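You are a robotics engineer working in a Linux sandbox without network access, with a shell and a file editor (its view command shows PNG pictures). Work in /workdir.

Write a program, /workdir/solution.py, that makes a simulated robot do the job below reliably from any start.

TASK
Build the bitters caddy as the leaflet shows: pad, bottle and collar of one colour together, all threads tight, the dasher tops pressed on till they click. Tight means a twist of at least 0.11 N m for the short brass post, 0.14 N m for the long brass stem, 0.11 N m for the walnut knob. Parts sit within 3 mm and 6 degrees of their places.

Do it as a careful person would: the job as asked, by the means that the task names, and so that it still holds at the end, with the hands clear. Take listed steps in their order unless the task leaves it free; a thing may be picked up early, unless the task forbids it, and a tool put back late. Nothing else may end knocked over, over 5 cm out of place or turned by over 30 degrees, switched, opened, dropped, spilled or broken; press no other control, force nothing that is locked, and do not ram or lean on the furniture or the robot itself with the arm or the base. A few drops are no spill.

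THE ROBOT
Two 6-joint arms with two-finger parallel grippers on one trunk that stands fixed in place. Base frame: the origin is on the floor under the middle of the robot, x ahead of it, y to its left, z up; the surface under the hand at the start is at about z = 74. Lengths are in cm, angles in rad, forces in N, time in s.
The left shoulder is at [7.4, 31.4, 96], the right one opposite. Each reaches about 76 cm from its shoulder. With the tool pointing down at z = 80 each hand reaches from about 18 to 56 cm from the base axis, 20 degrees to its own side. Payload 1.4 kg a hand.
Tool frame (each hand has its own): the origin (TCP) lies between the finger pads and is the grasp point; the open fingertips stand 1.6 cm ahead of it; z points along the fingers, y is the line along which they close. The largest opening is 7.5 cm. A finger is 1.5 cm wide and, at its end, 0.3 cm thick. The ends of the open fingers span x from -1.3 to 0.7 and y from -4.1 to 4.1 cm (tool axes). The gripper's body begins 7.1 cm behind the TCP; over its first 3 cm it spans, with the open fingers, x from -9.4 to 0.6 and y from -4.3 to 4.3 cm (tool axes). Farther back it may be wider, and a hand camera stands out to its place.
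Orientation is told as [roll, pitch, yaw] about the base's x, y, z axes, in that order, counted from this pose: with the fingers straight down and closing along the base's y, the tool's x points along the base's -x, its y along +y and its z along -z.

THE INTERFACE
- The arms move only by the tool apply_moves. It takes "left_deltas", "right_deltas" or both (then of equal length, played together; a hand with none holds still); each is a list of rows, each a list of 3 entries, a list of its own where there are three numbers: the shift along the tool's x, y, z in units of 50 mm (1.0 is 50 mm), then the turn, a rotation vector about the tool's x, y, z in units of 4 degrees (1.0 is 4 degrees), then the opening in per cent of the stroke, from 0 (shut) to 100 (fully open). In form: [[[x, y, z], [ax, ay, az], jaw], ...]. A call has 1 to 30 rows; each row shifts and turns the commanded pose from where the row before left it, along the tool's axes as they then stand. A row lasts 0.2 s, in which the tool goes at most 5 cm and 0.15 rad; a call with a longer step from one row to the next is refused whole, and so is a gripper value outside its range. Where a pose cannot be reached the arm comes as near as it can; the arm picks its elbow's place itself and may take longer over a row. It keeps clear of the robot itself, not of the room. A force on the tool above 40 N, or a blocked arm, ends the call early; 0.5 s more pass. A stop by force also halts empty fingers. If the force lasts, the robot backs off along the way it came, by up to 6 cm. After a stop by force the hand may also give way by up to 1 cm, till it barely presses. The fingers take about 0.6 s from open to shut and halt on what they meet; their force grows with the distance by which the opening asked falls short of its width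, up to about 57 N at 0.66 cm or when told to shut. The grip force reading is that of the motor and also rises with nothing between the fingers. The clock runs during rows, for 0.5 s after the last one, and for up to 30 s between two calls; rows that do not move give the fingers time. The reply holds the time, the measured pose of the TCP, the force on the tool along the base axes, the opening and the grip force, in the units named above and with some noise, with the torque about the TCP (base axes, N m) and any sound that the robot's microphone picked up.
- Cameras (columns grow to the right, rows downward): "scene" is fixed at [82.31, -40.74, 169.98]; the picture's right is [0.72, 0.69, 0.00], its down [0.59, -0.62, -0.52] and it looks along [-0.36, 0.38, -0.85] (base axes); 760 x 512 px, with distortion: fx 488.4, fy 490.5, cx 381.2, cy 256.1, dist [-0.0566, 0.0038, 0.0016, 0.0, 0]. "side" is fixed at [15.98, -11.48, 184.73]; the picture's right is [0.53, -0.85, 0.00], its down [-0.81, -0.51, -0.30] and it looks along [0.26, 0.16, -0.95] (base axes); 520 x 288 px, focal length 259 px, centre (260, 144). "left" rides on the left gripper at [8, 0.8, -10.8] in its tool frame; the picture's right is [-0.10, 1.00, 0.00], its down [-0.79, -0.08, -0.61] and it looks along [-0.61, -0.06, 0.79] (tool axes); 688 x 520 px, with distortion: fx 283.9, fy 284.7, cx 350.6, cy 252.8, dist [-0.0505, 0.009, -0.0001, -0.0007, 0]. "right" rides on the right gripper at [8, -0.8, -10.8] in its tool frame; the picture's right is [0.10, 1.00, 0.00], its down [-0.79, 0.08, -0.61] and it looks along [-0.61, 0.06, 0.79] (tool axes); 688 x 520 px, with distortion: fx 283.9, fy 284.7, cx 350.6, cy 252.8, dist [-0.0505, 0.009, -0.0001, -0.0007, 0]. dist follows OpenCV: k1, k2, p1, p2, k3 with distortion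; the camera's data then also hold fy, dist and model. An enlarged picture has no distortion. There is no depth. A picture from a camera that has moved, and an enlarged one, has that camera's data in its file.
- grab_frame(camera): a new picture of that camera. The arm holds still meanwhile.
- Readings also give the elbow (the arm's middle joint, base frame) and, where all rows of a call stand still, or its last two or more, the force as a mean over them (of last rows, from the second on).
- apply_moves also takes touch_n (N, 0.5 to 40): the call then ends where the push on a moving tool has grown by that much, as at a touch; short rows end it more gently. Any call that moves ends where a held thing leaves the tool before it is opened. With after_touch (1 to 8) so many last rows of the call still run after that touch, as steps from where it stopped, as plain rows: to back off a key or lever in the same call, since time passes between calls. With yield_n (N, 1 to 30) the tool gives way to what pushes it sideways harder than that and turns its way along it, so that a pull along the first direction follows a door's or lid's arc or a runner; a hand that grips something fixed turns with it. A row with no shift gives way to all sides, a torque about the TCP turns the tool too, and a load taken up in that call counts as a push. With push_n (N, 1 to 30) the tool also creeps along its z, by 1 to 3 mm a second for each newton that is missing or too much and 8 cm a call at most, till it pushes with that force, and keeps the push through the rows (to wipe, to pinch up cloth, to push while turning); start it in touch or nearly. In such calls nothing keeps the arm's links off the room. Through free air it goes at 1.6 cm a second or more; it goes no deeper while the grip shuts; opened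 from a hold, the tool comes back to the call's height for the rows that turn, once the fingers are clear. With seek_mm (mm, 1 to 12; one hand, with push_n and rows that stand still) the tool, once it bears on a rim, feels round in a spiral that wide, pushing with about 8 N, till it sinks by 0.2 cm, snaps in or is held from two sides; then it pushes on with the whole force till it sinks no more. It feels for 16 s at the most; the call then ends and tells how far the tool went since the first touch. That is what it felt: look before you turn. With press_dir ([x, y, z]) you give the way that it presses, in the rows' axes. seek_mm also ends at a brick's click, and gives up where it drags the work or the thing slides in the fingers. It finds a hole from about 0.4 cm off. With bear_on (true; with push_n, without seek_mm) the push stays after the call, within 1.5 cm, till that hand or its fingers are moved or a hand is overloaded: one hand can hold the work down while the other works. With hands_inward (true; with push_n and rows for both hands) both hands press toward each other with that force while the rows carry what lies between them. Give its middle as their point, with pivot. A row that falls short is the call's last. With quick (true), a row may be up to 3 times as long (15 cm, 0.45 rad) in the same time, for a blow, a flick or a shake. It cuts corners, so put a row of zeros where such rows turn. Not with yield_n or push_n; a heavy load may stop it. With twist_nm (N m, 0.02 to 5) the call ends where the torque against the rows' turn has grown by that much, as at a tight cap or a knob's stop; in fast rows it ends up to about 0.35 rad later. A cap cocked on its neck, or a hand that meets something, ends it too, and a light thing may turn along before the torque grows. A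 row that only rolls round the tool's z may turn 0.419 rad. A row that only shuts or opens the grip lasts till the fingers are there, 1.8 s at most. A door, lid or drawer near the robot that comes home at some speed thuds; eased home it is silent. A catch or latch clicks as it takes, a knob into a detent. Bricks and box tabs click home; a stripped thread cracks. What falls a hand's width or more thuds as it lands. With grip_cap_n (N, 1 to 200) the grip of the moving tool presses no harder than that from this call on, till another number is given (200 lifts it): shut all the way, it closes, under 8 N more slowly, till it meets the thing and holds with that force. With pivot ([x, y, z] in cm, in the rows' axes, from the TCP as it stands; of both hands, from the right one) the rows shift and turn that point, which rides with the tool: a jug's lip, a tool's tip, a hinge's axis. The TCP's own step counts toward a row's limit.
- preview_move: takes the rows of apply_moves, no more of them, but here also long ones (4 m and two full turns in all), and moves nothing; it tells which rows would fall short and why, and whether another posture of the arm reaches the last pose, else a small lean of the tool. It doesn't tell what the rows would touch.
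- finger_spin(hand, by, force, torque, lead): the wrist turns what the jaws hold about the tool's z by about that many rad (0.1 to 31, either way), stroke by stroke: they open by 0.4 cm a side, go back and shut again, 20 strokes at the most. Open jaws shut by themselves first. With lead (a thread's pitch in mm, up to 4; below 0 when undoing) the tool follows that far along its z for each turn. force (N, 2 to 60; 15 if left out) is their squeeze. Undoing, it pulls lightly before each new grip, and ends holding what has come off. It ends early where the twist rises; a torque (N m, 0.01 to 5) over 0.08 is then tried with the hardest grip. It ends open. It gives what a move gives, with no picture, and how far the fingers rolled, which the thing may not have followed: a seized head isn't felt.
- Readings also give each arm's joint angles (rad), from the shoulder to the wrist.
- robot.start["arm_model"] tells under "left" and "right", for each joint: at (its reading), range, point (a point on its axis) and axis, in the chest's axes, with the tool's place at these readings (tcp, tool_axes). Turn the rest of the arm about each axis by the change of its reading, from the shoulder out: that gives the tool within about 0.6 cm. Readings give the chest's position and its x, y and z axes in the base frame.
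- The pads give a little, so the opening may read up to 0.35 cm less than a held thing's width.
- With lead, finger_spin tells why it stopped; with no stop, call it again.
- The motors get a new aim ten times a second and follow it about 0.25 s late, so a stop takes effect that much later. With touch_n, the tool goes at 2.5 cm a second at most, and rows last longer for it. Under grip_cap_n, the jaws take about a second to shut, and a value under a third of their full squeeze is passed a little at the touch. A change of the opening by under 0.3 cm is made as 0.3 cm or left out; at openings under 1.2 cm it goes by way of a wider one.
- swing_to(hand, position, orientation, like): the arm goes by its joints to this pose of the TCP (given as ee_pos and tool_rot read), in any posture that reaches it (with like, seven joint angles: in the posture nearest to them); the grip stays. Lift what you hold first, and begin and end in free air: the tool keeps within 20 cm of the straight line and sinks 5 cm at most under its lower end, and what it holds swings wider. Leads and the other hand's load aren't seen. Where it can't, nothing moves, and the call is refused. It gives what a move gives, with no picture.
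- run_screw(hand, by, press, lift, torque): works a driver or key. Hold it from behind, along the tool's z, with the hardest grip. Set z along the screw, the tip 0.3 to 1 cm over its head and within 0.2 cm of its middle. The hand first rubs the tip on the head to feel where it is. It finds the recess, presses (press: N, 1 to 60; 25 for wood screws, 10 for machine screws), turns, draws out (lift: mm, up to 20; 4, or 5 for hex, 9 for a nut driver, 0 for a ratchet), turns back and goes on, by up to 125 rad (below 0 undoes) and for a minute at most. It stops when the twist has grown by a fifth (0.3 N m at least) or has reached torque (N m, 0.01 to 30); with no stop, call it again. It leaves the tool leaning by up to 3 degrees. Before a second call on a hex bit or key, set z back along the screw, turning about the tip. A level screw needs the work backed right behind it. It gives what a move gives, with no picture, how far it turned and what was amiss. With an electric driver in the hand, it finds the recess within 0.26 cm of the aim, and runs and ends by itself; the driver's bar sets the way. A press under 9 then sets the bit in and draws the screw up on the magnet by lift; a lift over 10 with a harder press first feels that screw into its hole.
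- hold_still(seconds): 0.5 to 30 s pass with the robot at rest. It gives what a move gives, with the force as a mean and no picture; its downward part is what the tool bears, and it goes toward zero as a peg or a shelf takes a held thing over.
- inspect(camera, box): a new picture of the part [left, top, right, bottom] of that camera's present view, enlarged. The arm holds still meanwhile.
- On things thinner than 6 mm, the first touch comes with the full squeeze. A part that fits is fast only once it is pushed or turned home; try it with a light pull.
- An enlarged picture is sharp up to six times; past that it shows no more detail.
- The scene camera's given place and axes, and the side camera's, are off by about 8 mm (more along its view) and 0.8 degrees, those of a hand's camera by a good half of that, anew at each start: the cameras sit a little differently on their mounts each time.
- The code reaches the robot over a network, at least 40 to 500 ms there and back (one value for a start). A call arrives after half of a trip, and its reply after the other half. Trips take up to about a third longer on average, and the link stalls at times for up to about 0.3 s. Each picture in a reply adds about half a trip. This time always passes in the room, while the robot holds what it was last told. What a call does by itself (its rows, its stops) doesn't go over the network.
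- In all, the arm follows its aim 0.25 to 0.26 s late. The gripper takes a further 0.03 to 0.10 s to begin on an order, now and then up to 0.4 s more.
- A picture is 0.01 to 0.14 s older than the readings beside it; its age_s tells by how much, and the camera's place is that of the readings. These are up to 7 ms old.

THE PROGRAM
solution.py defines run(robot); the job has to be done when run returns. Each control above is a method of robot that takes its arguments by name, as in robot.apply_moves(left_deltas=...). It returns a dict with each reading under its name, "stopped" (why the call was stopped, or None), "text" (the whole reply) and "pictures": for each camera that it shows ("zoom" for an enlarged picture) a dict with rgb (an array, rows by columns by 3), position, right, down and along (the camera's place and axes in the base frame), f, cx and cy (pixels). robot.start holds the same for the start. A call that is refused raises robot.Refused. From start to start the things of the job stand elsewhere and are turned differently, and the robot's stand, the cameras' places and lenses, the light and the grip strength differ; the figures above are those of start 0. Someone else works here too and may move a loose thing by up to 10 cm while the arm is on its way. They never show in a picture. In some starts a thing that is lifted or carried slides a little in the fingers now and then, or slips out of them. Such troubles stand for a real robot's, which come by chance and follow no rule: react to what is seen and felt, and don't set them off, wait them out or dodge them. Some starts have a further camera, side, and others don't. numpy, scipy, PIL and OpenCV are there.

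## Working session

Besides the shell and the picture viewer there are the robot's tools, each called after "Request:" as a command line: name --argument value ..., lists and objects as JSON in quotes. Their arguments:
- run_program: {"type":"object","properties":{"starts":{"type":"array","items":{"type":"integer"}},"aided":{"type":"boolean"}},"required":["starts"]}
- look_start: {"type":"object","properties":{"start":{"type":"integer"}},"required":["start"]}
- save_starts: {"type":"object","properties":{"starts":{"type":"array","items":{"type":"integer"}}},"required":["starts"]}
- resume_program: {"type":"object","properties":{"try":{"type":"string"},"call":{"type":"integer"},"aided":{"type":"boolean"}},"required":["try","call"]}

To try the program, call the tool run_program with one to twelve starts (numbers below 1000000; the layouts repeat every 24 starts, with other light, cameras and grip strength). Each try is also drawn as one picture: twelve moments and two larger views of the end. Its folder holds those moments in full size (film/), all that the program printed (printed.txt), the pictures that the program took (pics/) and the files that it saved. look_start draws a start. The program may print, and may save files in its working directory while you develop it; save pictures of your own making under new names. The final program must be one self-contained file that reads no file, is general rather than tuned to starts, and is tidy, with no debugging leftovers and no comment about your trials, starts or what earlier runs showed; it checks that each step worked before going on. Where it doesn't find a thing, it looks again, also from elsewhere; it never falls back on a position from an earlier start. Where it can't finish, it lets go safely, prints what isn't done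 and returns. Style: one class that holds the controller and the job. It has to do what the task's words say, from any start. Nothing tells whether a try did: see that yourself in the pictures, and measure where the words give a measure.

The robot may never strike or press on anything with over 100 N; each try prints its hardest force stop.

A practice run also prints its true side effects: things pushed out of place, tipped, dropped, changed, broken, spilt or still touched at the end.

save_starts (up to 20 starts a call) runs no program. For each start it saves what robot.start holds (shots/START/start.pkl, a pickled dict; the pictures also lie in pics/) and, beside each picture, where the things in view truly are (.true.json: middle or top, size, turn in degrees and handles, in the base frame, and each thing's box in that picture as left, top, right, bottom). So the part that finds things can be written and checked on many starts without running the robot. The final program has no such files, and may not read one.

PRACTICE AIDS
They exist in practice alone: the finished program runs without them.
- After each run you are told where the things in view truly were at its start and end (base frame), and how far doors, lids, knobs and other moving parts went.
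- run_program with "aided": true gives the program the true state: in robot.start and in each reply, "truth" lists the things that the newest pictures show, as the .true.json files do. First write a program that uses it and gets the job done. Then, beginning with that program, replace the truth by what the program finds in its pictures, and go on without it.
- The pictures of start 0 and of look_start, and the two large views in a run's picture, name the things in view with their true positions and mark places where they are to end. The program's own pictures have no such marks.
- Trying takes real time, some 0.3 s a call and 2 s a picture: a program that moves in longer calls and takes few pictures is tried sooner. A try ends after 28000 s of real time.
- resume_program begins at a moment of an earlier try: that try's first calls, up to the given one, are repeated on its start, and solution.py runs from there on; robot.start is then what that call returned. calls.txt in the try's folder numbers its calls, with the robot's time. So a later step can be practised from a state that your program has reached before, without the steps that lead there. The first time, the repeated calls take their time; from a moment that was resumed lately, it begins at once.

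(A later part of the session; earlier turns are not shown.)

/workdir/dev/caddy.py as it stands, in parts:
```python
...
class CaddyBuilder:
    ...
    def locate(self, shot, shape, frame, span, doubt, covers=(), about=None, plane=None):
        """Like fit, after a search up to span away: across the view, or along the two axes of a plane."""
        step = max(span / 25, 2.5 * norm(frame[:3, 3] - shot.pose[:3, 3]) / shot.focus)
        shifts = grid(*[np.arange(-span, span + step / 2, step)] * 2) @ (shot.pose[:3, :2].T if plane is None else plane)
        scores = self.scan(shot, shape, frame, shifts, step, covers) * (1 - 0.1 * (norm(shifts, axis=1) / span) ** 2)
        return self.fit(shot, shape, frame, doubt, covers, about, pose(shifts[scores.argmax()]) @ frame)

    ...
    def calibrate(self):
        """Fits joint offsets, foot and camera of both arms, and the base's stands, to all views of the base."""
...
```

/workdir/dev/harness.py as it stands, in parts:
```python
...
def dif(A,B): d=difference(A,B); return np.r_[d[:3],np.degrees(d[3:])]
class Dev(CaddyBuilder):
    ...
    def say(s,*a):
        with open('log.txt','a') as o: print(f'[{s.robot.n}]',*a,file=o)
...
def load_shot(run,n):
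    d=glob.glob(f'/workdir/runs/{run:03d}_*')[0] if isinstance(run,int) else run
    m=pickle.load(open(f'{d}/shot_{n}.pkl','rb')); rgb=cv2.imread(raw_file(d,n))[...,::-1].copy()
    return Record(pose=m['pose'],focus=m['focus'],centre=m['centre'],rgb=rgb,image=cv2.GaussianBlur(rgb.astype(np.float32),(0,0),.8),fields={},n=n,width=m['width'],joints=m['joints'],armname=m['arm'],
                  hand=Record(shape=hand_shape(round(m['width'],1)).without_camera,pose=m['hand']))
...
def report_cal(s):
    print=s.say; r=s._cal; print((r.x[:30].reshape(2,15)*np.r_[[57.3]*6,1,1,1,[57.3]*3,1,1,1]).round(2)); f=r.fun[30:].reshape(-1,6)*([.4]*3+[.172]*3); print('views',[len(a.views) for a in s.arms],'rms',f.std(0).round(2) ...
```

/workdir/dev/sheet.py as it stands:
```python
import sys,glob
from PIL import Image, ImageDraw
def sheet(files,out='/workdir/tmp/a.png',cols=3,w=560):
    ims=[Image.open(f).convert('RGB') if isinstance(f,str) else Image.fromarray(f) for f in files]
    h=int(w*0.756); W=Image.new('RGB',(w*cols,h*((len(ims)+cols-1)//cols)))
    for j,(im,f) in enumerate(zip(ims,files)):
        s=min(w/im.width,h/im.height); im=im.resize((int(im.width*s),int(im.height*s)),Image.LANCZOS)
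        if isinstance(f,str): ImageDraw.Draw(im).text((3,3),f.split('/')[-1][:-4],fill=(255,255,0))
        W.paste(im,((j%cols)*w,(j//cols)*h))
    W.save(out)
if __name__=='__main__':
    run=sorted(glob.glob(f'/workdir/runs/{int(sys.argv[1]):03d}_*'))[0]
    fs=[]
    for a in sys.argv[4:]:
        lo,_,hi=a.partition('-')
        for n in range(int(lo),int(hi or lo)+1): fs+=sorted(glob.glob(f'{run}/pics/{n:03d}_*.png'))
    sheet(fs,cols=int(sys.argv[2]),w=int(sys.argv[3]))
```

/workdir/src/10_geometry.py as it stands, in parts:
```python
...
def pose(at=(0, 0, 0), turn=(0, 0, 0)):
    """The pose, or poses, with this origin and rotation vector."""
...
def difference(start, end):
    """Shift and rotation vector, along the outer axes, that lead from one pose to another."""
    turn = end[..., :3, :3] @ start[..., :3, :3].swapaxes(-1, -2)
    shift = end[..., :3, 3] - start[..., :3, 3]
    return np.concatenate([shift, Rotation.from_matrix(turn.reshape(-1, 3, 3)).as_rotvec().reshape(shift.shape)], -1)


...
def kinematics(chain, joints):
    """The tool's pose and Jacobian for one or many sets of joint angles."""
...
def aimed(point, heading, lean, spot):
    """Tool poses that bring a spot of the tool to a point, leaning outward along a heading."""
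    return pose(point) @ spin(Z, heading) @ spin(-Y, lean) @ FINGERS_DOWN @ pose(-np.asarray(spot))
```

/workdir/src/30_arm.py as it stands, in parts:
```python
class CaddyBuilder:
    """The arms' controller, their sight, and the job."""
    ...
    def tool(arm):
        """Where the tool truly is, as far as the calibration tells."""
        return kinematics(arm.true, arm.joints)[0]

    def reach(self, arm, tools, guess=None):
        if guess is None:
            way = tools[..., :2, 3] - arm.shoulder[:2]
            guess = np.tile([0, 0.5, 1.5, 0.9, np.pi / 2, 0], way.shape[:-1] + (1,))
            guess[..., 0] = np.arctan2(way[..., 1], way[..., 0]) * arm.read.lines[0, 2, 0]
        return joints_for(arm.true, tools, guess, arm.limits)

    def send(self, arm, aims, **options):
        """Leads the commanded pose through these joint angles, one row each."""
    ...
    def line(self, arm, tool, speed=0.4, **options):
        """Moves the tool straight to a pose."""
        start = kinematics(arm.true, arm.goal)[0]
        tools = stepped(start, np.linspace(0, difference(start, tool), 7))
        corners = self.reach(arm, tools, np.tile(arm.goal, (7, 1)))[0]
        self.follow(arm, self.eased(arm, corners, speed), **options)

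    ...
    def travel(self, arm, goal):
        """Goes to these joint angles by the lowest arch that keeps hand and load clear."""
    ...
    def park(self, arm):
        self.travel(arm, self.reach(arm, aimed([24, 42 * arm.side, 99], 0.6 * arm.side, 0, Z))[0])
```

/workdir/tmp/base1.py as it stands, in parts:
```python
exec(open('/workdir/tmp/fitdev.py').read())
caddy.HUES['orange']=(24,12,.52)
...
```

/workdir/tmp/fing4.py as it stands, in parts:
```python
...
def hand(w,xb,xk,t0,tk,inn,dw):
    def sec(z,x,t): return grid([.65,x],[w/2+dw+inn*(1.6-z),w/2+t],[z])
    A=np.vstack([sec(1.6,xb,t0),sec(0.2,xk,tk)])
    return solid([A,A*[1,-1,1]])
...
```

```bash
cd /workdir; cat runs/014_start10/log.txt runs/014_start13/log.txt; awk '$1>=12 && $1<=30' runs/014_start10/trace.txt | cut -c1-150; awk '$1>=15 && $1<=23' runs/014_start13/trace.txt | cut -c1-150
```

```text
[18] settle [ 0.8  1.9 -1.8] -> [ 3.8 -2.   2.9] 6 bias [ 4. -1.  3. -3.  6.  2.]
[20] settle [ 2.1  0.4 -0.1] -> [-0.7 -0.3 -0.5] 1 bias [ 0.  3. -4. -2.  3.  2.]
[32] settle [ 0.9 -2.8  1.5] -> [ 1.5 -0.2  0.7] 1 bias [  2.   9. -20.   9.  -1.   1.]
[35] settle [ 0.2  2.2 -1.2] -> [-0.6  0.2 -0.1] 2 bias [ -2.   9. -14.   6.  -4.  -1.]
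[44] settle [-3.1  0.8 -0.1] -> [-0.   0.6 -2.5] 2 bias [  3.   3. -11.  10.  -1.   3.]
[47] settle [ -0.1   4.2 -17.2] -> [  0.5   4.4 -14.7] 2 bias [  4.  46.  18. -38.  19.   1.]
[92] [[ 0.19 -0.22  0.02 -0.12  0.74  1.63 -0.3   0.04 -0.16 -0.26 -0.16 -0.76  0.1  -0.17 -0.  ]
 [-0.11 -0.22 -0.16 -0.8  -0.96  1.1  -0.74  0.19 -0.24 -0.3  -0.1   0.5   0.15 -0.03 -0.01]]
[92] views [9, 6] rms [40.09 24.01  1.13  0.26  0.29  2.93] max [115.6   95.97   2.26   0.67   0.65   8.12] base [  33.264    2.469   74.      -0.      -0.    -130.736]
[92] ===== prepared t=172 cpu=6
[142] ===== end t=279 cpu=7
[12] settle [-0.6 -0.4 -1.6] -> [-0.6 -0.4 -1.6] 0 bias [0. 0. 0. 0. 0. 0.]
[13] settle [-0.8  0.3 -0.6] -> [-0.8  0.3 -0.6] 0 bias [0. 0. 0. 0. 0. 0.]
[31] settle [-16.5  13.6  -5.9] -> [ 0.5  0.7 -3.2] 6 bias [  2. -72. 131. -55.  22.  21.]
[33] settle [-0.5  2.  -5.3] -> [-0.4 -0.7 -1. ] 1 bias [ -1. -65. 134. -61.  22.  28.]
[83] [[ 1.27 -0.01  0.45  0.36  1.38 -1.32 -0.7  -0.59  0.12  0.05  0.49  0.38 -0.02  0.03  0.  ]
 [-1.05  0.23  0.14 -0.16 -1.03  0.7  -1.94 -0.74  0.02 -0.14  0.18 -0.13 -0.03  0.06 -0.  ]]
[83] views [11, 6] rms [50.27  8.88  0.73  0.09  0.13  7.76] max [213.58  37.47   1.85   0.19   0.35  32.93] base [ 31.443  -0.573  74.      0.     -0.    -47.851]
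[83] ===== prepared t=175 cpu=7
[133] ===== end t=289 cpu=7
12 apply l 8 t 23.3 [43.42, 12.96, 79.95] [-0.028, -0.002, -1.051] w 7.5 0.1 F [-4.6, 3.0, 0.6] [-0.04, 0.03, -0.08]
13 apply l 2 t 24.4 [43.4, 13.36, 79.42] [-0.02, 0.004, -1.044] w 7.5 0.0 F [2.5, -1.5, 0.6] [-0.02, 0.06, -0.06]
14 apply l 2 t 25.6 [43.3, 13.14, 79.87] [-0.024, 0.008, -1.047] w 7.5 0.1 F [-2.2, 2.8, -1.1] [-0.03, 0.0, -0.04]
15 apply l 2 t 26.7 [43.77, 13.12, 79.8] [-0.014, -0.007, -1.044] w 7.5 0.1 F [-0.3, -0.1, 0.3] [0.06, 0.04, 0.02]
16 apply l 2 t 27.8 [43.06, 13.27, 79.69] [-0.03, 0.016, -1.053] w 7.5 0.0 F [-2.1, 2.3, 0.3] [0.0, -0.02, 0.02]
17 apply l 2 t 28.9 [44.0, 13.06, 79.89] [-0.011, -0.014, -1.045] w 7.5 0.0 F [-1.2, 0.4, -0.7] [0.02, 0.03, 0.01]
18 apply l 2 t 30.0 [43.12, 13.33, 79.49] [-0.023, 0.012, -1.049] w 7.5 0.2 F [-0.3, 0.2, -0.3] [-0.03, 0.0, 0.0]
19 apply l 4 t 31.5 [43.26, 13.1, 76.79] [-0.018, 0.005, -1.051] w 7.5 0.1 F [1.1, 1.0, 3.0] [-0.15, 0.16, 0.0]
20 apply l 2 t 32.7 [43.54, 13.18, 76.83] [-0.019, 0.002, -1.045] w 7.5 0.0 F [-6.3, 1.0, 0.6] [0.02, -0.01, -0.01]
21 apply l 2 t 34.2 [43.56, 13.09, 76.87] [-0.023, 0.0, -1.046] w 4.01 60.0 F [-4.7, 1.82, 1.47] [-0.02, -0.15, -0.03]
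22 apply l 30 t 41.0 [29.34, 2.94, 77.12] [-0.033, -0.042, -0.824] w 4.01 59.8 F [11.0, -0.4, 1.3] [0.22, 0.13, 0.03]
23 apply l 4 t 42.5 [28.8, 2.6, 77.12] [-0.032, -0.04, -0.809] w 4.01 59.8 F [10.9, -0.4, 0.9] [0.0, 0.11, 0.07]
24 apply l 6 t 44.4 [28.95, 2.97, 77.0] [-0.017, -0.039, -0.813] w 4.01 59.8 F [6.2, -6.2, 7.3] [0.01, 0.2, 0.16]
25 apply l 5 t 46.2 [28.84, 2.89, 77.0] [-0.023, -0.038, -0.813] w 4.01 59.7 F [7.2, -5.2, 7.3] [-0.04, 0.26, 0.22]
26 apply l 4 t 47.7 [29.04, 2.72, 77.05] [-0.023, -0.047, -0.809] w 4.01 60.0 F [-1.15, 1.56, 2.09] [-0.12, -0.02, 0.1]
27 apply l 2 t 49.2 [28.81, 2.54, 77.08] [-0.033, -0.047, -0.815] w 7.5 0.1 F [0.31, -0.35, 2.14] [-0.03, 0.0, 0.04]
28 apply l 4 t 50.8 [28.74, 2.37, 79.98] [-0.033, -0.049, -0.819] w 7.5 0.0 F [2.1, 0.8, -2.5] [-0.02, -0.03, 0.0]
29 apply l 8 t 53.1 [27.89, 3.33, 99.43] [-0.013, -0.138, -0.89] w 7.5 0.0 F [-2.3, 3.6, -4.0] [-0.07, -0.01, 0.04]
15 apply l 30 t 34.0 [45.88, 6.18, 77.17] [-0.023, -0.485, -1.139] w 4.0 60.2 F [14.3, 0.8, -1.5] [-0.25, 0.18, 0.13]
16 apply l 30 t 40.8 [29.09, 2.84, 77.14] [-0.051, -0.465, -0.766] w 4.0 60.0 F [8.9, -1.0, -0.9] [-0.06, -0.13, 0.1]
17 apply l 6 t 42.8 [29.07, 2.84, 77.14] [-0.053, -0.465, -0.766] w 4.0 60.2 F [9.9, -0.3, -1.4] [0.1, -0.09, 0.09]
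18 apply l 5 t 44.5 [29.04, 3.1, 77.04] [-0.047, -0.459, -0.768] w 4.0 59.6 F [6.0, -6.0, 1.8] [0.15, 0.03, 0.14]
19 apply l 4 t 46.1 [29.04, 3.05, 77.06] [-0.049, -0.461, -0.768] w 4.0 60.0 F [6.9, -4.4, 2.7] [0.28, -0.02, 0.21]
20 apply l 4 t 47.7 [29.58, 3.23, 77.14] [-0.047, -0.459, -0.773] w 4.0 60.0 F [-6.53, 2.89, 0.3] [-0.04, -0.43, 0.27]
21 apply l 2 t 49.1 [29.79, 3.34, 77.17] [-0.051, -0.461, -0.782] w 7.5 0.0 F [-3.94, 1.72, -0.4] [0.02, -0.03, 0.07]
22 apply l 5 t 51.0 [31.09, 3.12, 80.27] [-0.062, -0.477, -0.805] w 7.5 0.0 F [0.4, -1.6, -3.4] [0.0, -0.07, 0.1]
23 apply l 13 t 54.4 [29.52, 3.49, 99.94] [-0.04, -0.188, -0.833] w 7.5 0.1 F [1.5, 0.6, -1.7] [-0.03, -0.06, -0.04]
```

```bash
cd /workdir; cat > solution.py <<'E'
import sys; sys.path.insert(0,'/workdir/dev')
from harness import *
def run(robot):
    d=Dev(robot); arm=d.left; d.park(d.right)
    q0=d.reach(arm,aimed([31,3,86],-.8,0,Z))[0]; d.travel(arm,q0)
    D=[]
    amp=np.array([12,30,26,20,10,14])*1e-3
    for n,rows in((12,1),(5,3)):
        for t in np.r_[np.linspace(0,1,n+1)[1:],np.linspace(1,-1,2*n+1)[1:],np.linspace(-1,1,2*n+1)[1:],np.linspace(1,0,n+1)[1:]]:
            a=q0+amp*t*[1,1,-1,1,1,1]; d.send(arm,[a]*rows); D.append((n,a-q0,arm.joints-q0))
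    pickle.dump(D,open('hy.pkl','wb'))
E
cat > tmp/hy.py <<'E'
import pickle,glob,numpy as np,sys,cv2
fs=sorted(glob.glob(f'runs/{sys.argv[1]}_*/hy.pkl')); W=280
im=np.full((W*len(fs),W*6,3),255,np.uint8)
for r,f in enumerate(fs):
    D=pickle.load(open(f,'rb'))
    for j in range(6):
        amp=[12,30,26,20,10,14][j]*1.1e-3; P=lambda a,q:(int(j*W+W/2+a/amp*W/2),int(r*W+W/2-q/amp*W/2))
        cv2.line(im,P(-amp,-amp),P(amp,amp),(200,200,200)); cv2.putText(im,f'j{j+1} +-{amp*1e3:.0f}',(j*W+5,r*W+15),0,.5,(0,0,0))
        for a,b in zip(D,D[1:]):
            c=(0,0,220) if b[0]==12 else (220,100,0); cv2.line(im,P(a[1][j],a[2][j]),P(b[1][j],b[2][j]),c); cv2.circle(im,P(b[1][j],b[2][j]),2,c,-1)
cv2.imwrite('tmp/a.png',im)
E
```

```text
(no output)
```

Request:
run_program --starts '[10,13]' --aided true

```text
start 10: the program ran to its end; ended at 117 s after 104 calls; force stops 0; side effects: none; picture: runs/015_start10/film.png
truly, at the start (base frame, cm): marble caddy base middle [45.3, 10.0, 75.4], turned -147.0 degrees; walnut gallery plate middle [58.3, -26.1, 75.4], turned -90.0 degrees; orange bitters bottle middle [61.3, 38.3, 79.9], turned -90.0 degrees; orange neck collar middle [50.6, 44.4, 75.0], turned 18.0 degrees; red bitters bottle middle [61.3, 50.7, 79.9], turned -90.0 degrees; red neck collar middle [52.8, 32.1, 75.0], turned -90.0 degrees; green bitters bottle middle [61.3, 32.1, 79.9], turned -90.0 degrees; green neck collar middle [52.8, 50.7, 75.0], turned -90.0 degrees; blue bitters bottle middle [61.3, 44.5, 79.9], turned -90.0 degrees; blue neck collar middle [52.8, 38.3, 75.0], turned -90.0 degrees; short brass post middle [56.8, -38.1, 77.6], turned -90.0 degrees; long brass stem middle [62.3, -38.1, 78.4], turned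 -90.0 degrees; walnut knob middle [46.3, -38.6, 75.8], turned -90.0 degrees; steel dasher top middle [45.3, 44.5, 76.0], turned -90.0 degrees; steel dasher top middle [45.3, 35.2, 76.0], turned -90.0 degrees; steel dasher top middle [44.9, -28.4, 76.0], turned -116.0 degrees
truly, at the end (base frame, cm): marble caddy base middle [45.3, 10.0, 75.4], turned -147.0 degrees; walnut gallery plate middle [58.3, -26.1, 75.4], turned -90.0 degrees; orange bitters bottle middle [61.3, 38.3, 79.9], turned -90.0 degrees; orange neck collar middle [50.6, 44.4, 75.0], turned 18.0 degrees; red bitters bottle middle [61.3, 50.7, 79.9], turned -90.0 degrees; red neck collar middle [52.8, 32.1, 75.0], turned -90.0 degrees; green bitters bottle middle [61.3, 32.1, 79.9], turned -90.0 degrees; green neck collar middle [52.8, 50.7, 75.0], turned -90.0 degrees; blue bitters bottle middle [61.3, 44.5, 79.9], turned -90.0 degrees; blue neck collar middle [52.8, 38.3, 75.0], turned -90.0 degrees; short brass post middle [56.8, -38.1, 77.6], turned -90.0 degrees; long brass stem middle [62.3, -38.1, 78.4], turned -90.0 degrees; walnut knob middle [46.3, -38.6, 75.8], turned -90.0 degrees; steel dasher top middle [45.3, 44.5, 76.0], turned -90.0 degrees; steel dasher top middle [45.3, 35.2, 76.0], turned -90.0 degrees; steel dasher top middle [44.9, -28.4, 76.0], turned -116.0 degrees

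start 13: the program ran to its end; ended at 126 s after 104 calls; force stops 0; side effects: none; picture: runs/015_start13/film.png
truly, at the start (base frame, cm): marble caddy base middle [54.2, 4.4, 75.4], turned -80.0 degrees; walnut gallery plate middle [58.5, -26.3, 75.4], turned -85.0 degrees; orange bitters bottle middle [61.3, 38.3, 79.9], turned -90.0 degrees; orange neck collar middle [52.8, 44.5, 75.0], turned -90.0 degrees; red bitters bottle middle [61.3, 50.7, 79.9], turned -90.0 degrees; red neck collar middle [52.8, 32.1, 75.0], turned -90.0 degrees; green bitters bottle middle [61.3, 32.1, 79.9], turned -90.0 degrees; green neck collar middle [52.8, 50.7, 75.0], turned -90.0 degrees; blue bitters bottle middle [61.3, 44.5, 79.9], turned -90.0 degrees; blue neck collar middle [46.6, 42.4, 75.0], turned 18.0 degrees; short brass post middle [58.0, -38.4, 77.6], turned -85.0 degrees; long brass stem middle [63.5, -38.0, 78.4], turned -85.0 degrees; walnut knob middle [47.6, -39.7, 75.8], turned -85.0 degrees; steel dasher top middle [43.8, 47.8, 76.0], turned 139.0 degrees; steel dasher top middle [45.3, 35.2, 76.0], turned -90.0 degrees; steel dasher top middle [44.0, -26.1, 76.0], turned 132.0 degrees
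truly, at the end (base frame, cm): marble caddy base middle [54.2, 4.4, 75.4], turned -80.0 degrees; walnut gallery plate middle [58.5, -26.3, 75.4], turned -85.0 degrees; orange bitters bottle middle [61.3, 38.3, 79.9], turned -90.0 degrees; orange neck collar middle [52.8, 44.5, 75.0], turned -90.0 degrees; red bitters bottle middle [61.3, 50.7, 79.9], turned -90.0 degrees; red neck collar middle [52.8, 32.1, 75.0], turned -90.0 degrees; green bitters bottle middle [61.3, 32.1, 79.9], turned -90.0 degrees; green neck collar middle [52.8, 50.7, 75.0], turned -90.0 degrees; blue bitters bottle middle [61.3, 44.5, 79.9], turned -90.0 degrees; blue neck collar middle [46.6, 42.4, 75.0], turned 18.0 degrees; short brass post middle [58.0, -38.4, 77.6], turned -85.0 degrees; long brass stem middle [63.5, -38.0, 78.4], turned -85.0 degrees; walnut knob middle [47.6, -39.7, 75.8], turned -85.0 degrees; steel dasher top middle [43.8, 47.8, 76.0], turned 139.0 degrees; steel dasher top middle [45.3, 35.2, 76.0], turned -90.0 degrees; steel dasher top middle [44.0, -26.1, 76.0], turned 132.0 degrees
```

```bash
cd /workdir; python3 tmp/hy.py 015
```

```text
(no output)
```

View /workdir/tmp/a.png

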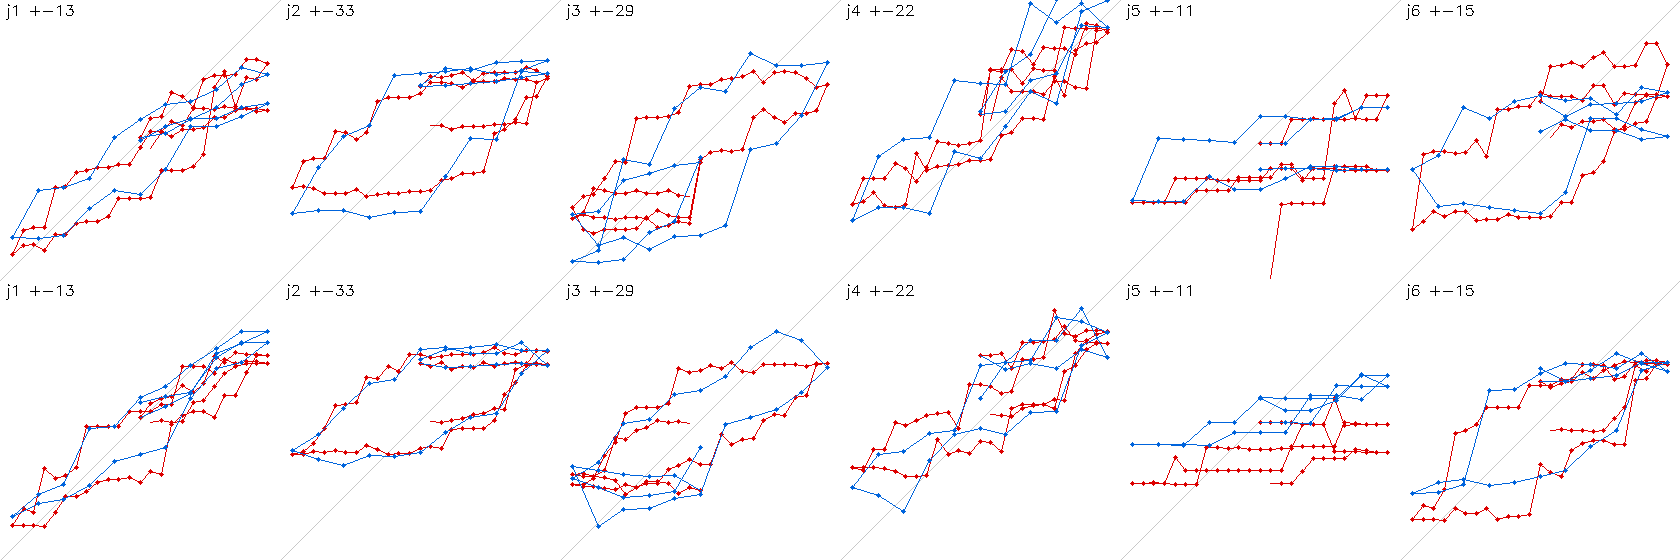

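```bash
cd /workdir; cat > solution.py <<'E'
import sys; sys.path.insert(0,'/workdir/dev')
from harness import *
def run(robot):
    d=Dev(robot); arm=d.left; d.park(d.right); rng=np.random.default_rng(0)
    T0=aimed([31,3,84],-.8,0,Z); q0=d.reach(arm,T0)[0]; d.travel(arm,q0)
    D=np.array([3,13,10,5,7,7])*1e-3
    up=d.reach(arm,pose(Z)@T0)[0]-q0; d.say('up',up*1e3)
    def dither(q,a0,a1,n,per):
        s=[1,1,-1,1,1,1]
        d.send(arm,[q+D*s*a*(-1)**(k//per) for k,a in enumerate(np.linspace(a0,a1,n))]+[q]*2)
    def approach(q,k,n):
        off=np.sign(up)*D*k; off[1:4]=up[1:4]*k/2.5; off[[0,4,5]]=D[[0,4,5]]*k
        d.send(arm,[q+off*1.0]*2+[q+off*(1-t)**2 for t in np.arange(1,n+1)/n])
    def desc(q,a,n):
        s=[1,1,-1,1,1,1]
        d.send(arm,[q+up]*2+[q+up*(1-t)+D*s*a*(-1)**k*min(1,3*(1-t)) for k,t in enumerate(np.arange(1,n+1)/n)]+[q])
    M={'dith 3,0,16,1':lambda q:dither(q,3,0,16,1),'dith 2,.5,24,2':lambda q:dither(q,2,.5,24,2),'dith 2,.7,12,1':lambda q:dither(q,2,.7,12,1),'dith 5,0,26,1':lambda q:dither(q,5,0,26,1),
       'app 4,3':lambda q:approach(q,4,3),'app 4,10':lambda q:approach(q,4,10),'app 8,5':lambda q:approach(q,8,5),'desc 1.5':lambda q:desc(q,1.5,14),'desc 0':lambda q:desc(q,0,8)}
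    for name,f in M.items():
        E=[];Q=[]
        for i in range(9):
            T=pose(rng.normal(0,.15,3))@T0; q=d.reach(arm,T,q0)[0]; f(q); E.append(difference(T,d.tool(arm))[:3]*10); Q.append((arm.joints-q)*1e3)
        d.say(f'{name:16s} mm mean',np.mean(E,0).round(1),'sd',np.std(E,0).round(2),'mrad',np.mean(Q,0).round(0),np.std(Q,0).round(1))
E
```

```text
(no output)
```

Request:
run_program --starts '[10,13]' --aided true

```text
start 10: the program ran to its end; ended at 318 s after 83 calls; force stops 0; side effects: none; picture: runs/016_start10/film.png
truly, at the start (base frame, cm): marble caddy base middle [45.3, 10.0, 75.4], turned -147.0 degrees; walnut gallery plate middle [58.3, -26.1, 75.4], turned -90.0 degrees; orange bitters bottle middle [61.3, 38.3, 79.9], turned -90.0 degrees; orange neck collar middle [50.6, 44.4, 75.0], turned 18.0 degrees; red bitters bottle middle [61.3, 50.7, 79.9], turned -90.0 degrees; red neck collar middle [52.8, 32.1, 75.0], turned -90.0 degrees; green bitters bottle middle [61.3, 32.1, 79.9], turned -90.0 degrees; green neck collar middle [52.8, 50.7, 75.0], turned -90.0 degrees; blue bitters bottle middle [61.3, 44.5, 79.9], turned -90.0 degrees; blue neck collar middle [52.8, 38.3, 75.0], turned -90.0 degrees; short brass post middle [56.8, -38.1, 77.6], turned -90.0 degrees; long brass stem middle [62.3, -38.1, 78.4], turned -90.0 degrees; walnut knob middle [46.3, -38.6, 75.8], turned -90.0 degrees; steel dasher top middle [45.3, 44.5, 76.0], turned -90.0 degrees; steel dasher top middle [45.3, 35.2, 76.0], turned -90.0 degrees; steel dasher top middle [44.9, -28.4, 76.0], turned -116.0 degrees
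truly, at the end (base frame, cm): marble caddy base middle [45.3, 10.0, 75.4], turned -147.0 degrees; walnut gallery plate middle [58.3, -26.1, 75.4], turned -90.0 degrees; orange bitters bottle middle [61.3, 38.3, 79.9], turned -90.0 degrees; orange neck collar middle [50.6, 44.4, 75.0], turned 18.0 degrees; red bitters bottle middle [61.3, 50.7, 79.9], turned -90.0 degrees; red neck collar middle [52.8, 32.1, 75.0], turned -90.0 degrees; green bitters bottle middle [61.3, 32.1, 79.9], turned -90.0 degrees; green neck collar middle [52.8, 50.7, 75.0], turned -90.0 degrees; blue bitters bottle middle [61.3, 44.5, 79.9], turned -90.0 degrees; blue neck collar middle [52.8, 38.3, 75.0], turned -90.0 degrees; short brass post middle [56.8, -38.1, 77.6], turned -90.0 degrees; long brass stem middle [62.3, -38.1, 78.4], turned -90.0 degrees; walnut knob middle [46.3, -38.6, 75.8], turned -90.0 degrees; steel dasher top middle [45.3, 44.5, 76.0], turned -90.0 degrees; steel dasher top middle [45.3, 35.2, 76.0], turned -90.0 degrees; steel dasher top middle [44.9, -28.4, 76.0], turned -116.0 degrees

start 13: the program ran to its end; ended at 325 s after 83 calls; force stops 0; side effects: none; picture: runs/016_start13/film.png
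truly, at the start (base frame, cm): marble caddy base middle [54.2, 4.4, 75.4], turned -80.0 degrees; walnut gallery plate middle [58.5, -26.3, 75.4], turned -85.0 degrees; orange bitters bottle middle [61.3, 38.3, 79.9], turned -90.0 degrees; orange neck collar middle [52.8, 44.5, 75.0], turned -90.0 degrees; red bitters bottle middle [61.3, 50.7, 79.9], turned -90.0 degrees; red neck collar middle [52.8, 32.1, 75.0], turned -90.0 degrees; green bitters bottle middle [61.3, 32.1, 79.9], turned -90.0 degrees; green neck collar middle [52.8, 50.7, 75.0], turned -90.0 degrees; blue bitters bottle middle [61.3, 44.5, 79.9], turned -90.0 degrees; blue neck collar middle [46.6, 42.4, 75.0], turned 18.0 degrees; short brass post middle [58.0, -38.4, 77.6], turned -85.0 degrees; long brass stem middle [63.5, -38.0, 78.4], turned -85.0 degrees; walnut knob middle [47.6, -39.7, 75.8], turned -85.0 degrees; steel dasher top middle [43.8, 47.8, 76.0], turned 139.0 degrees; steel dasher top middle [45.3, 35.2, 76.0], turned -90.0 degrees; steel dasher top middle [44.0, -26.1, 76.0], turned 132.0 degrees
truly, at the end (base frame, cm): marble caddy base middle [54.2, 4.4, 75.4], turned -80.0 degrees; walnut gallery plate middle [58.5, -26.3, 75.4], turned -85.0 degrees; orange bitters bottle middle [61.3, 38.3, 79.9], turned -90.0 degrees; orange neck collar middle [52.8, 44.5, 75.0], turned -90.0 degrees; red bitters bottle middle [61.3, 50.7, 79.9], turned -90.0 degrees; red neck collar middle [52.8, 32.1, 75.0], turned -90.0 degrees; green bitters bottle middle [61.3, 32.1, 79.9], turned -90.0 degrees; green neck collar middle [52.8, 50.7, 75.0], turned -90.0 degrees; blue bitters bottle middle [61.3, 44.5, 79.9], turned -90.0 degrees; blue neck collar middle [46.6, 42.4, 75.0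], turned 18.0 degrees; short brass post middle [58.0, -38.4, 77.6], turned -85.0 degrees; long brass stem middle [63.5, -38.0, 78.4], turned -85.0 degrees; walnut knob middle [47.6, -39.7, 75.8], turned -85.0 degrees; steel dasher top middle [43.8, 47.8, 76.0], turned 139.0 degrees; steel dasher top middle [45.3, 35.2, 76.0], turned -90.0 degrees; steel dasher top middle [44.0, -26.1, 76.0], turned 132.0 degrees
```

```bash
cd /workdir; cat runs/016_*/log.txt
```

```text
[2] up [  0.    -12.561 -21.225  33.786   0.      0.   ]
[11] dith 3,0,16,1    mm mean [0.2 0.9 0.2] sd [0.49 0.74 0.97] mrad [-3.  1. -2.  5. -2. -4.] [1.1 3.2 3.2 1.6 1.  2.1]
[20] dith 2,.5,24,2   mm mean [1.2 0.  0.4] sd [0.34 0.68 0.68] mrad [-3.  4. -8.  6. -1.  1.] [1.6 2.  2.  1.  0.9 3.4]
[29] dith 2,.7,12,1   mm mean [ 0.4  0.9 -0.2] sd [1.04 1.12 1.06] mrad [-3.  5. -7.  8. -1.  4.] [2.1 2.5 5.6 2.8 0.9 1.2]
[38] dith 5,0,26,1    mm mean [1.4 1.2 0.6] sd [0.48 0.42 0.62] mrad [-5.  5. -9. 10.  1.  3.] [0.9 1.7 2.8 2.1 1.  1.6]
[47] app 4,3          mm mean [ 3.8 -0.7  4.7] sd [0.78 1.04 1.64] mrad [ -2.  -0. -21.  15.  11.  10.] [1.3 3.3 6.1 3.1 1.4 1.5]
[56] app 4,10         mm mean [ 4.  -0.4  5.5] sd [0.35 0.87 1.94] mrad [ -3.  -1. -23.  18.  13.  11.] [1.4 4.6 4.3 3.6 2.  1.9]
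[65] app 8,5          mm mean [ 4.  -1.7  6.9] sd [0.96 1.13 0.74] mrad [ -0.  -5. -22.  15.  13.  12.] [1.6 3.6 6.3 3.6 2.1 2.4]
[74] desc 1.5         mm mean [ 4.4 -0.5  3.9] sd [0.51 0.78 0.57] mrad [ -7.   3. -23.  15.   2.   2.] [1.5 2.9 4.1 3.4 2.  1.7]
[83] desc 0           mm mean [ 5.4 -0.2  4.5] sd [1.08 0.99 2.83] mrad [ -9.   7. -31.  22.   3.  -0.] [2.6 7.8 1.7 2.1 0.5 4.4]
[2] up [  0.    -12.579 -21.206  33.786   0.      0.   ]
[11] dith 3,0,16,1    mm mean [-0.3  1.3 -1.2] sd [0.56 0.4  0.45] mrad [-2.  3.  1.  2. -1. -4.] [1.2 2.  2.6 2.1 1.6 1.5]
[20] dith 2,.5,24,2   mm mean [ 1.   0.3 -0.1] sd [0.47 0.66 0.53] mrad [-3.  3. -5.  3. -0.  0.] [1.3 1.6 2.6 2.  1.  4. ]
[29] dith 2,.7,12,1   mm mean [ 0.9  0.7 -0.9] sd [0.35 0.68 0.61] mrad [-4.  5. -4.  3.  0.  3.] [1.3 1.4 1.9 1.3 0.6 1.1]
[38] dith 5,0,26,1    mm mean [ 1.   1.7 -1.1] sd [0.28 0.34 0.42] mrad [-4.  4. -2.  3.  2.  2.] [0.8 1.6 1.6 2.7 1.  1.7]
[47] app 4,3          mm mean [ 3.9 -0.8  4.2] sd [0.47 0.77 1.43] mrad [ -2.  -0. -19.  12.  12.   9.] [1.6 3.2 3.7 3.6 1.2 1.1]
[56] app 4,10         mm mean [ 4.  -0.2  3.9] sd [0.32 0.62 1.93] mrad [ -2.   1. -18.  12.  14.   9.] [1.4 5.3 3.6 3.4 2.1 2.2]
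[65] app 8,5          mm mean [ 4.6 -1.8  5.5] sd [0.35 0.66 0.52] mrad [ -1.  -2. -22.  12.  14.  11.] [1.3 1.8 4.1 2.7 1.9 2.1]
[74] desc 1.5         mm mean [4.8 0.2 2.7] sd [0.77 0.37 0.94] mrad [ -8.   5. -21.  12.   4.  -2.] [1.5 2.5 2.7 1.9 1.  2.3]
[83] desc 0           mm mean [5.8 0.2 3. ] sd [1.05 0.88 2.48] mrad [ -9.   5. -22.  12.   5.  -0.] [2.5 7.2 1.8 1.  0.5 4. ]
```

```bash
cd /workdir; cat > tmp/prof.py <<'E'
exec(open('/workdir/tmp/fitdev.py').read())
DATA={}
for st,cuts in((10,None),(13,None)):
    run=f'/workdir/runs/014_start{st}'; f=sorted(glob.glob(run+'/state_*.pkl'))[0]
    d=Dev.__new__(Dev); d.__dict__.update(pickle.load(open(f,'rb'))); d.say=print
    n=0; last=None; V=[]
    for j,s,_ in d.left.views:
        p=(kinematics(d.left.read,j)[0]@d.left.mount@s)[:2,3]
        if last is not None and norm(p-last)>1.5: n+=1
        last=p; V.append((j,s,n))
    d.left.views=V; d.right.views=[(j,s,n) for j,s,_ in d.right.views]; d.stands=n; print([v[2] for v in V])
    d.calibrate(); report_cal(d)
    for k,name,t in pickle.load(open(run+'/tags.pkl','rb')):
        sh=load_shot(run,k); arm=getattr(d,sh.armname); sh.hand.pose=kinematics(arm.true,sh.joints)[0]; sh.pose=sh.hand.pose@arm.mount
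        DATA.setdefault(name.split()[-1],[]).append((sh,t,st))
pickle.dump(DATA,open('tmp/prof.pkl','wb'))
B=CaddyBuilder.__new__(CaddyBuilder); ims=[]
for name,kind in(('post','post'),('stem','stem'),('knob','knob'),('gallery','plate'),('bitters','bottle'),('neck','collar'),('dasher','dasher')):
    for sh,t,st in DATA[name]:
        T0=pose([*t['centre'][:2],t['foot_top_z'][0]],Z*np.radians(t['yaw']))
        T,s=B.locate(sh,SHAPES[kind],T0,1.5,[1,1,.3,.005,.005,.05],[sh.hand],plane=np.eye(3)[:2]); print(kind,st,dif(T0,T).round(2),round(s,2))
E
python3 tmp/prof.py
```

```text
[0, 0, 1, 1, 2, 2, 2, 2, 2]
[[ 0.03 -0.51  0.74 -0.96  1.27  3.19  0.02  0.11 -0.02  0.09  0.18 -0.02 -0.02 -0.01  0.01]
 [ 0.03 -0.23  0.85 -2.33 -1.37  0.97 -0.02 -0.11  0.2  -0.07  0.38 -0.05  0.03  0.02  0.03]]
views [9, 6] rms [0.61 0.53 0.92 0.1  0.09 0.16] max [1.68 1.32 1.81 0.3  0.23 0.32] base [  33.965    2.661   74.      -0.      -0.    -129.874]
[0, 0, 0, 1, 1, 1, 1, 1, 1, 1, 1]
[[-0.3  -0.14  0.81  0.07  1.35 -1.88  0.03 -0.11  0.22  0.11  0.55  0.03 -0.03 -0.    0.03]
 [-0.31  0.22  0.59 -0.61 -1.03  0.26 -0.03  0.11  0.23 -0.18  0.21 -0.24 -0.03  0.06  0.02]]
views [11, 6] rms [0.39 0.61 0.71 0.09 0.11 0.13] max [0.83 1.41 1.9  0.2  0.2  0.27] base [ 32.957   0.637  74.      0.      0.    -46.537]
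post 10 [ 0.68  0.24 -0.26  0.44  0.18 -0.63] 0.31
post 10 [ 0.61  0.23 -0.23 -0.98 -0.53 -0.21] 0.41
post 10 [ 0.63  0.37 -0.14 -0.6   1.29  0.3 ] 0.55
post 13 [-0.12  0.05 -0.12 -0.78  0.46  0.54] 0.46
post 13 [ 0.07  0.18 -0.56 -0.81 -0.38  0.27] 0.4
post 13 [ 0.05  0.28 -0.09 -0.42  0.23 -0.89] 0.58
stem 10 [ 0.45  0.3   0.09 -0.43 -0.25 -1.71] 0.67
stem 10 [ 0.47  0.1   0.02 -0.01 -0.3   0.93] 0.69
stem 10 [ 0.6   0.63  0.13 -0.71 -0.14  2.84] 0.62
stem 13 [-0.21  0.14 -0.17 -0.52  0.37  0.03] 0.63
stem 13 [-0.13  0.02 -0.26 -0.41 -0.06 -0.03] 0.62
stem 13 [-0.11  0.6  -0.05 -0.33  0.26  0.67] 0.69
knob 10 [ 0.54  0.22 -0.25 -0.35 -0.11 -1.92] 0.87
knob 10 [ 0.56  0.26 -0.34 -0.22 -0.02  1.43] 0.89
knob 10 [ 0.6   0.2  -0.2  -0.1   0.36 -0.11] 0.86
knob 13 [-0.12  0.   -0.3  -0.55  0.09  0.9 ] 0.97
knob 13 [-0.13  0.11 -0.38 -0.09 -0.01  0.26] 0.98
knob 13 [-0.01  0.04 -0.15 -0.2   0.26 -2.27] 0.92
plate 10 [ 0.62  0.57 -0.12 -0.19  0.14  0.78] 0.81
plate 10 [ 0.46  0.27 -0.1  -0.56 -0.36  0.21] 0.58
plate 10 [ 0.58  0.45 -0.03 -0.3  -0.03  0.47] 0.81
plate 13 [ 0.01  0.43 -0.28 -0.3   0.13  0.04] 0.63
plate 13 [-0.19 -0.13 -0.21 -0.17  0.05 -0.13] 0.41
plate 13 [ 0.07  0.36  0.   -0.51 -0.01 -0.23] 0.72
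bottle 10 [-0.33  0.24  0.11  0.24 -0.14 -0.28] 0.39
bottle 10 [ 0.46  0.26  0.03 -0.11 -0.06 -0.17] 0.34
bottle 10 [-0.33  1.03  0.04  0.2  -0.14  2.01] 0.4
bottle 10 [0.01 0.65 0.01 0.6  0.12 0.22] 0.32
bottle 10 [-0.13 -0.63  0.13  0.11  0.    0.22] 0.3
bottle 10 [-0.72  0.91  0.02  0.4  -0.07  0.78] 0.3
bottle 13 [-0.74  0.74  0.1   0.23 -0.18  0.22] 0.39
bottle 13 [-0.5   0.51  0.24  0.17  0.24  0.59] 0.4
bottle 13 [-0.79  1.5  -0.    0.44 -0.31 -0.57] 0.38
bottle 13 [-0.56  1.14 -0.06  0.31  0.17 -0.53] 0.29
bottle 13 [-0.79 -0.11  0.23  0.1   0.06 -0.45] 0.23
bottle 13 [-0.72  1.08  0.1   0.31 -0.2   0.15] 0.26
collar 10 [ 0.26  0.22 -0.19  0.44 -0.05  0.46] 0.52
collar 10 [ 0.37  0.29 -0.14  0.6  -0.31  0.2 ] 0.5
collar 10 [-0.06  0.56 -0.14  0.75  0.13  0.73] 0.32
collar 13 [-0.26  0.67 -0.18  0.25 -0.28 -0.77] 0.45
collar 13 [-0.28  0.78 -0.1   0.68 -0.19  0.62] 0.54
collar 13 [-0.32  0.74 -0.21  0.26 -0.04 -0.08] 0.59
dasher 10 [ 0.16  0.27 -0.13  0.43  0.2  -0.47] 0.48
dasher 10 [ 0.16  0.22  0.    0.03 -0.12 -0.39] 0.29
dasher 10 [ 0.    0.38 -0.27 -0.1  -0.81  0.2 ] 0.43
dasher 13 [-0.46  0.62 -0.01  0.11  0.57 -0.64] 0.45
dasher 13 [-0.5   0.67  0.02  0.13  0.19 -0.57] 0.46
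dasher 13 [-0.67  0.84 -0.03 -0.3  -0.17 -1.05] 0.33
```

```bash
cd /workdir; ls; ls src dev tmp runs | head -120; wc -l src/*.py dev/*.py
```

```text
dev
pics
runs
shots
solution.py
src
start0
tmp
dev:
__pycache__
build.py
caddy.py
ed.py
harness.py
lib.py
sheet.py
show.py
vis.py

runs:
003_start1
004_start10
005_start10
006_start10
007_start9
008_start0
008_start11
008_start7
008_start9
009_start9
010_start10
011_start0
012_start0
013_start10
013_start13
014_start10
014_start13
015_start10
015_start13
016_start10
016_start13

src:
10_geometry.py
20_models.py
30_arm.py
40_sight.py
50_setup.py

tmp:
a.png
an1.py
an2.py
b.png
base1.py
cal.pkl
cal1.py
cal2.py
cal3.py
fing.pkl
fing.py
fing2.py
fing3.py
fing4.py
fitdev.py
hy.py
prof.pkl
prof.py
scenes0.png
scenes1.png
scenes2.png
stiff.py
t.py
t2.py
  149 src/10_geometry.py
   45 src/20_models.py
  176 src/30_arm.py
  216 src/40_sight.py
   61 src/50_setup.py
    6 dev/build.py
  647 dev/caddy.py
    7 dev/ed.py
   71 dev/harness.py
   81 dev/lib.py
   17 dev/sheet.py
   12 dev/show.py
   28 dev/vis.py
 1516 total
```

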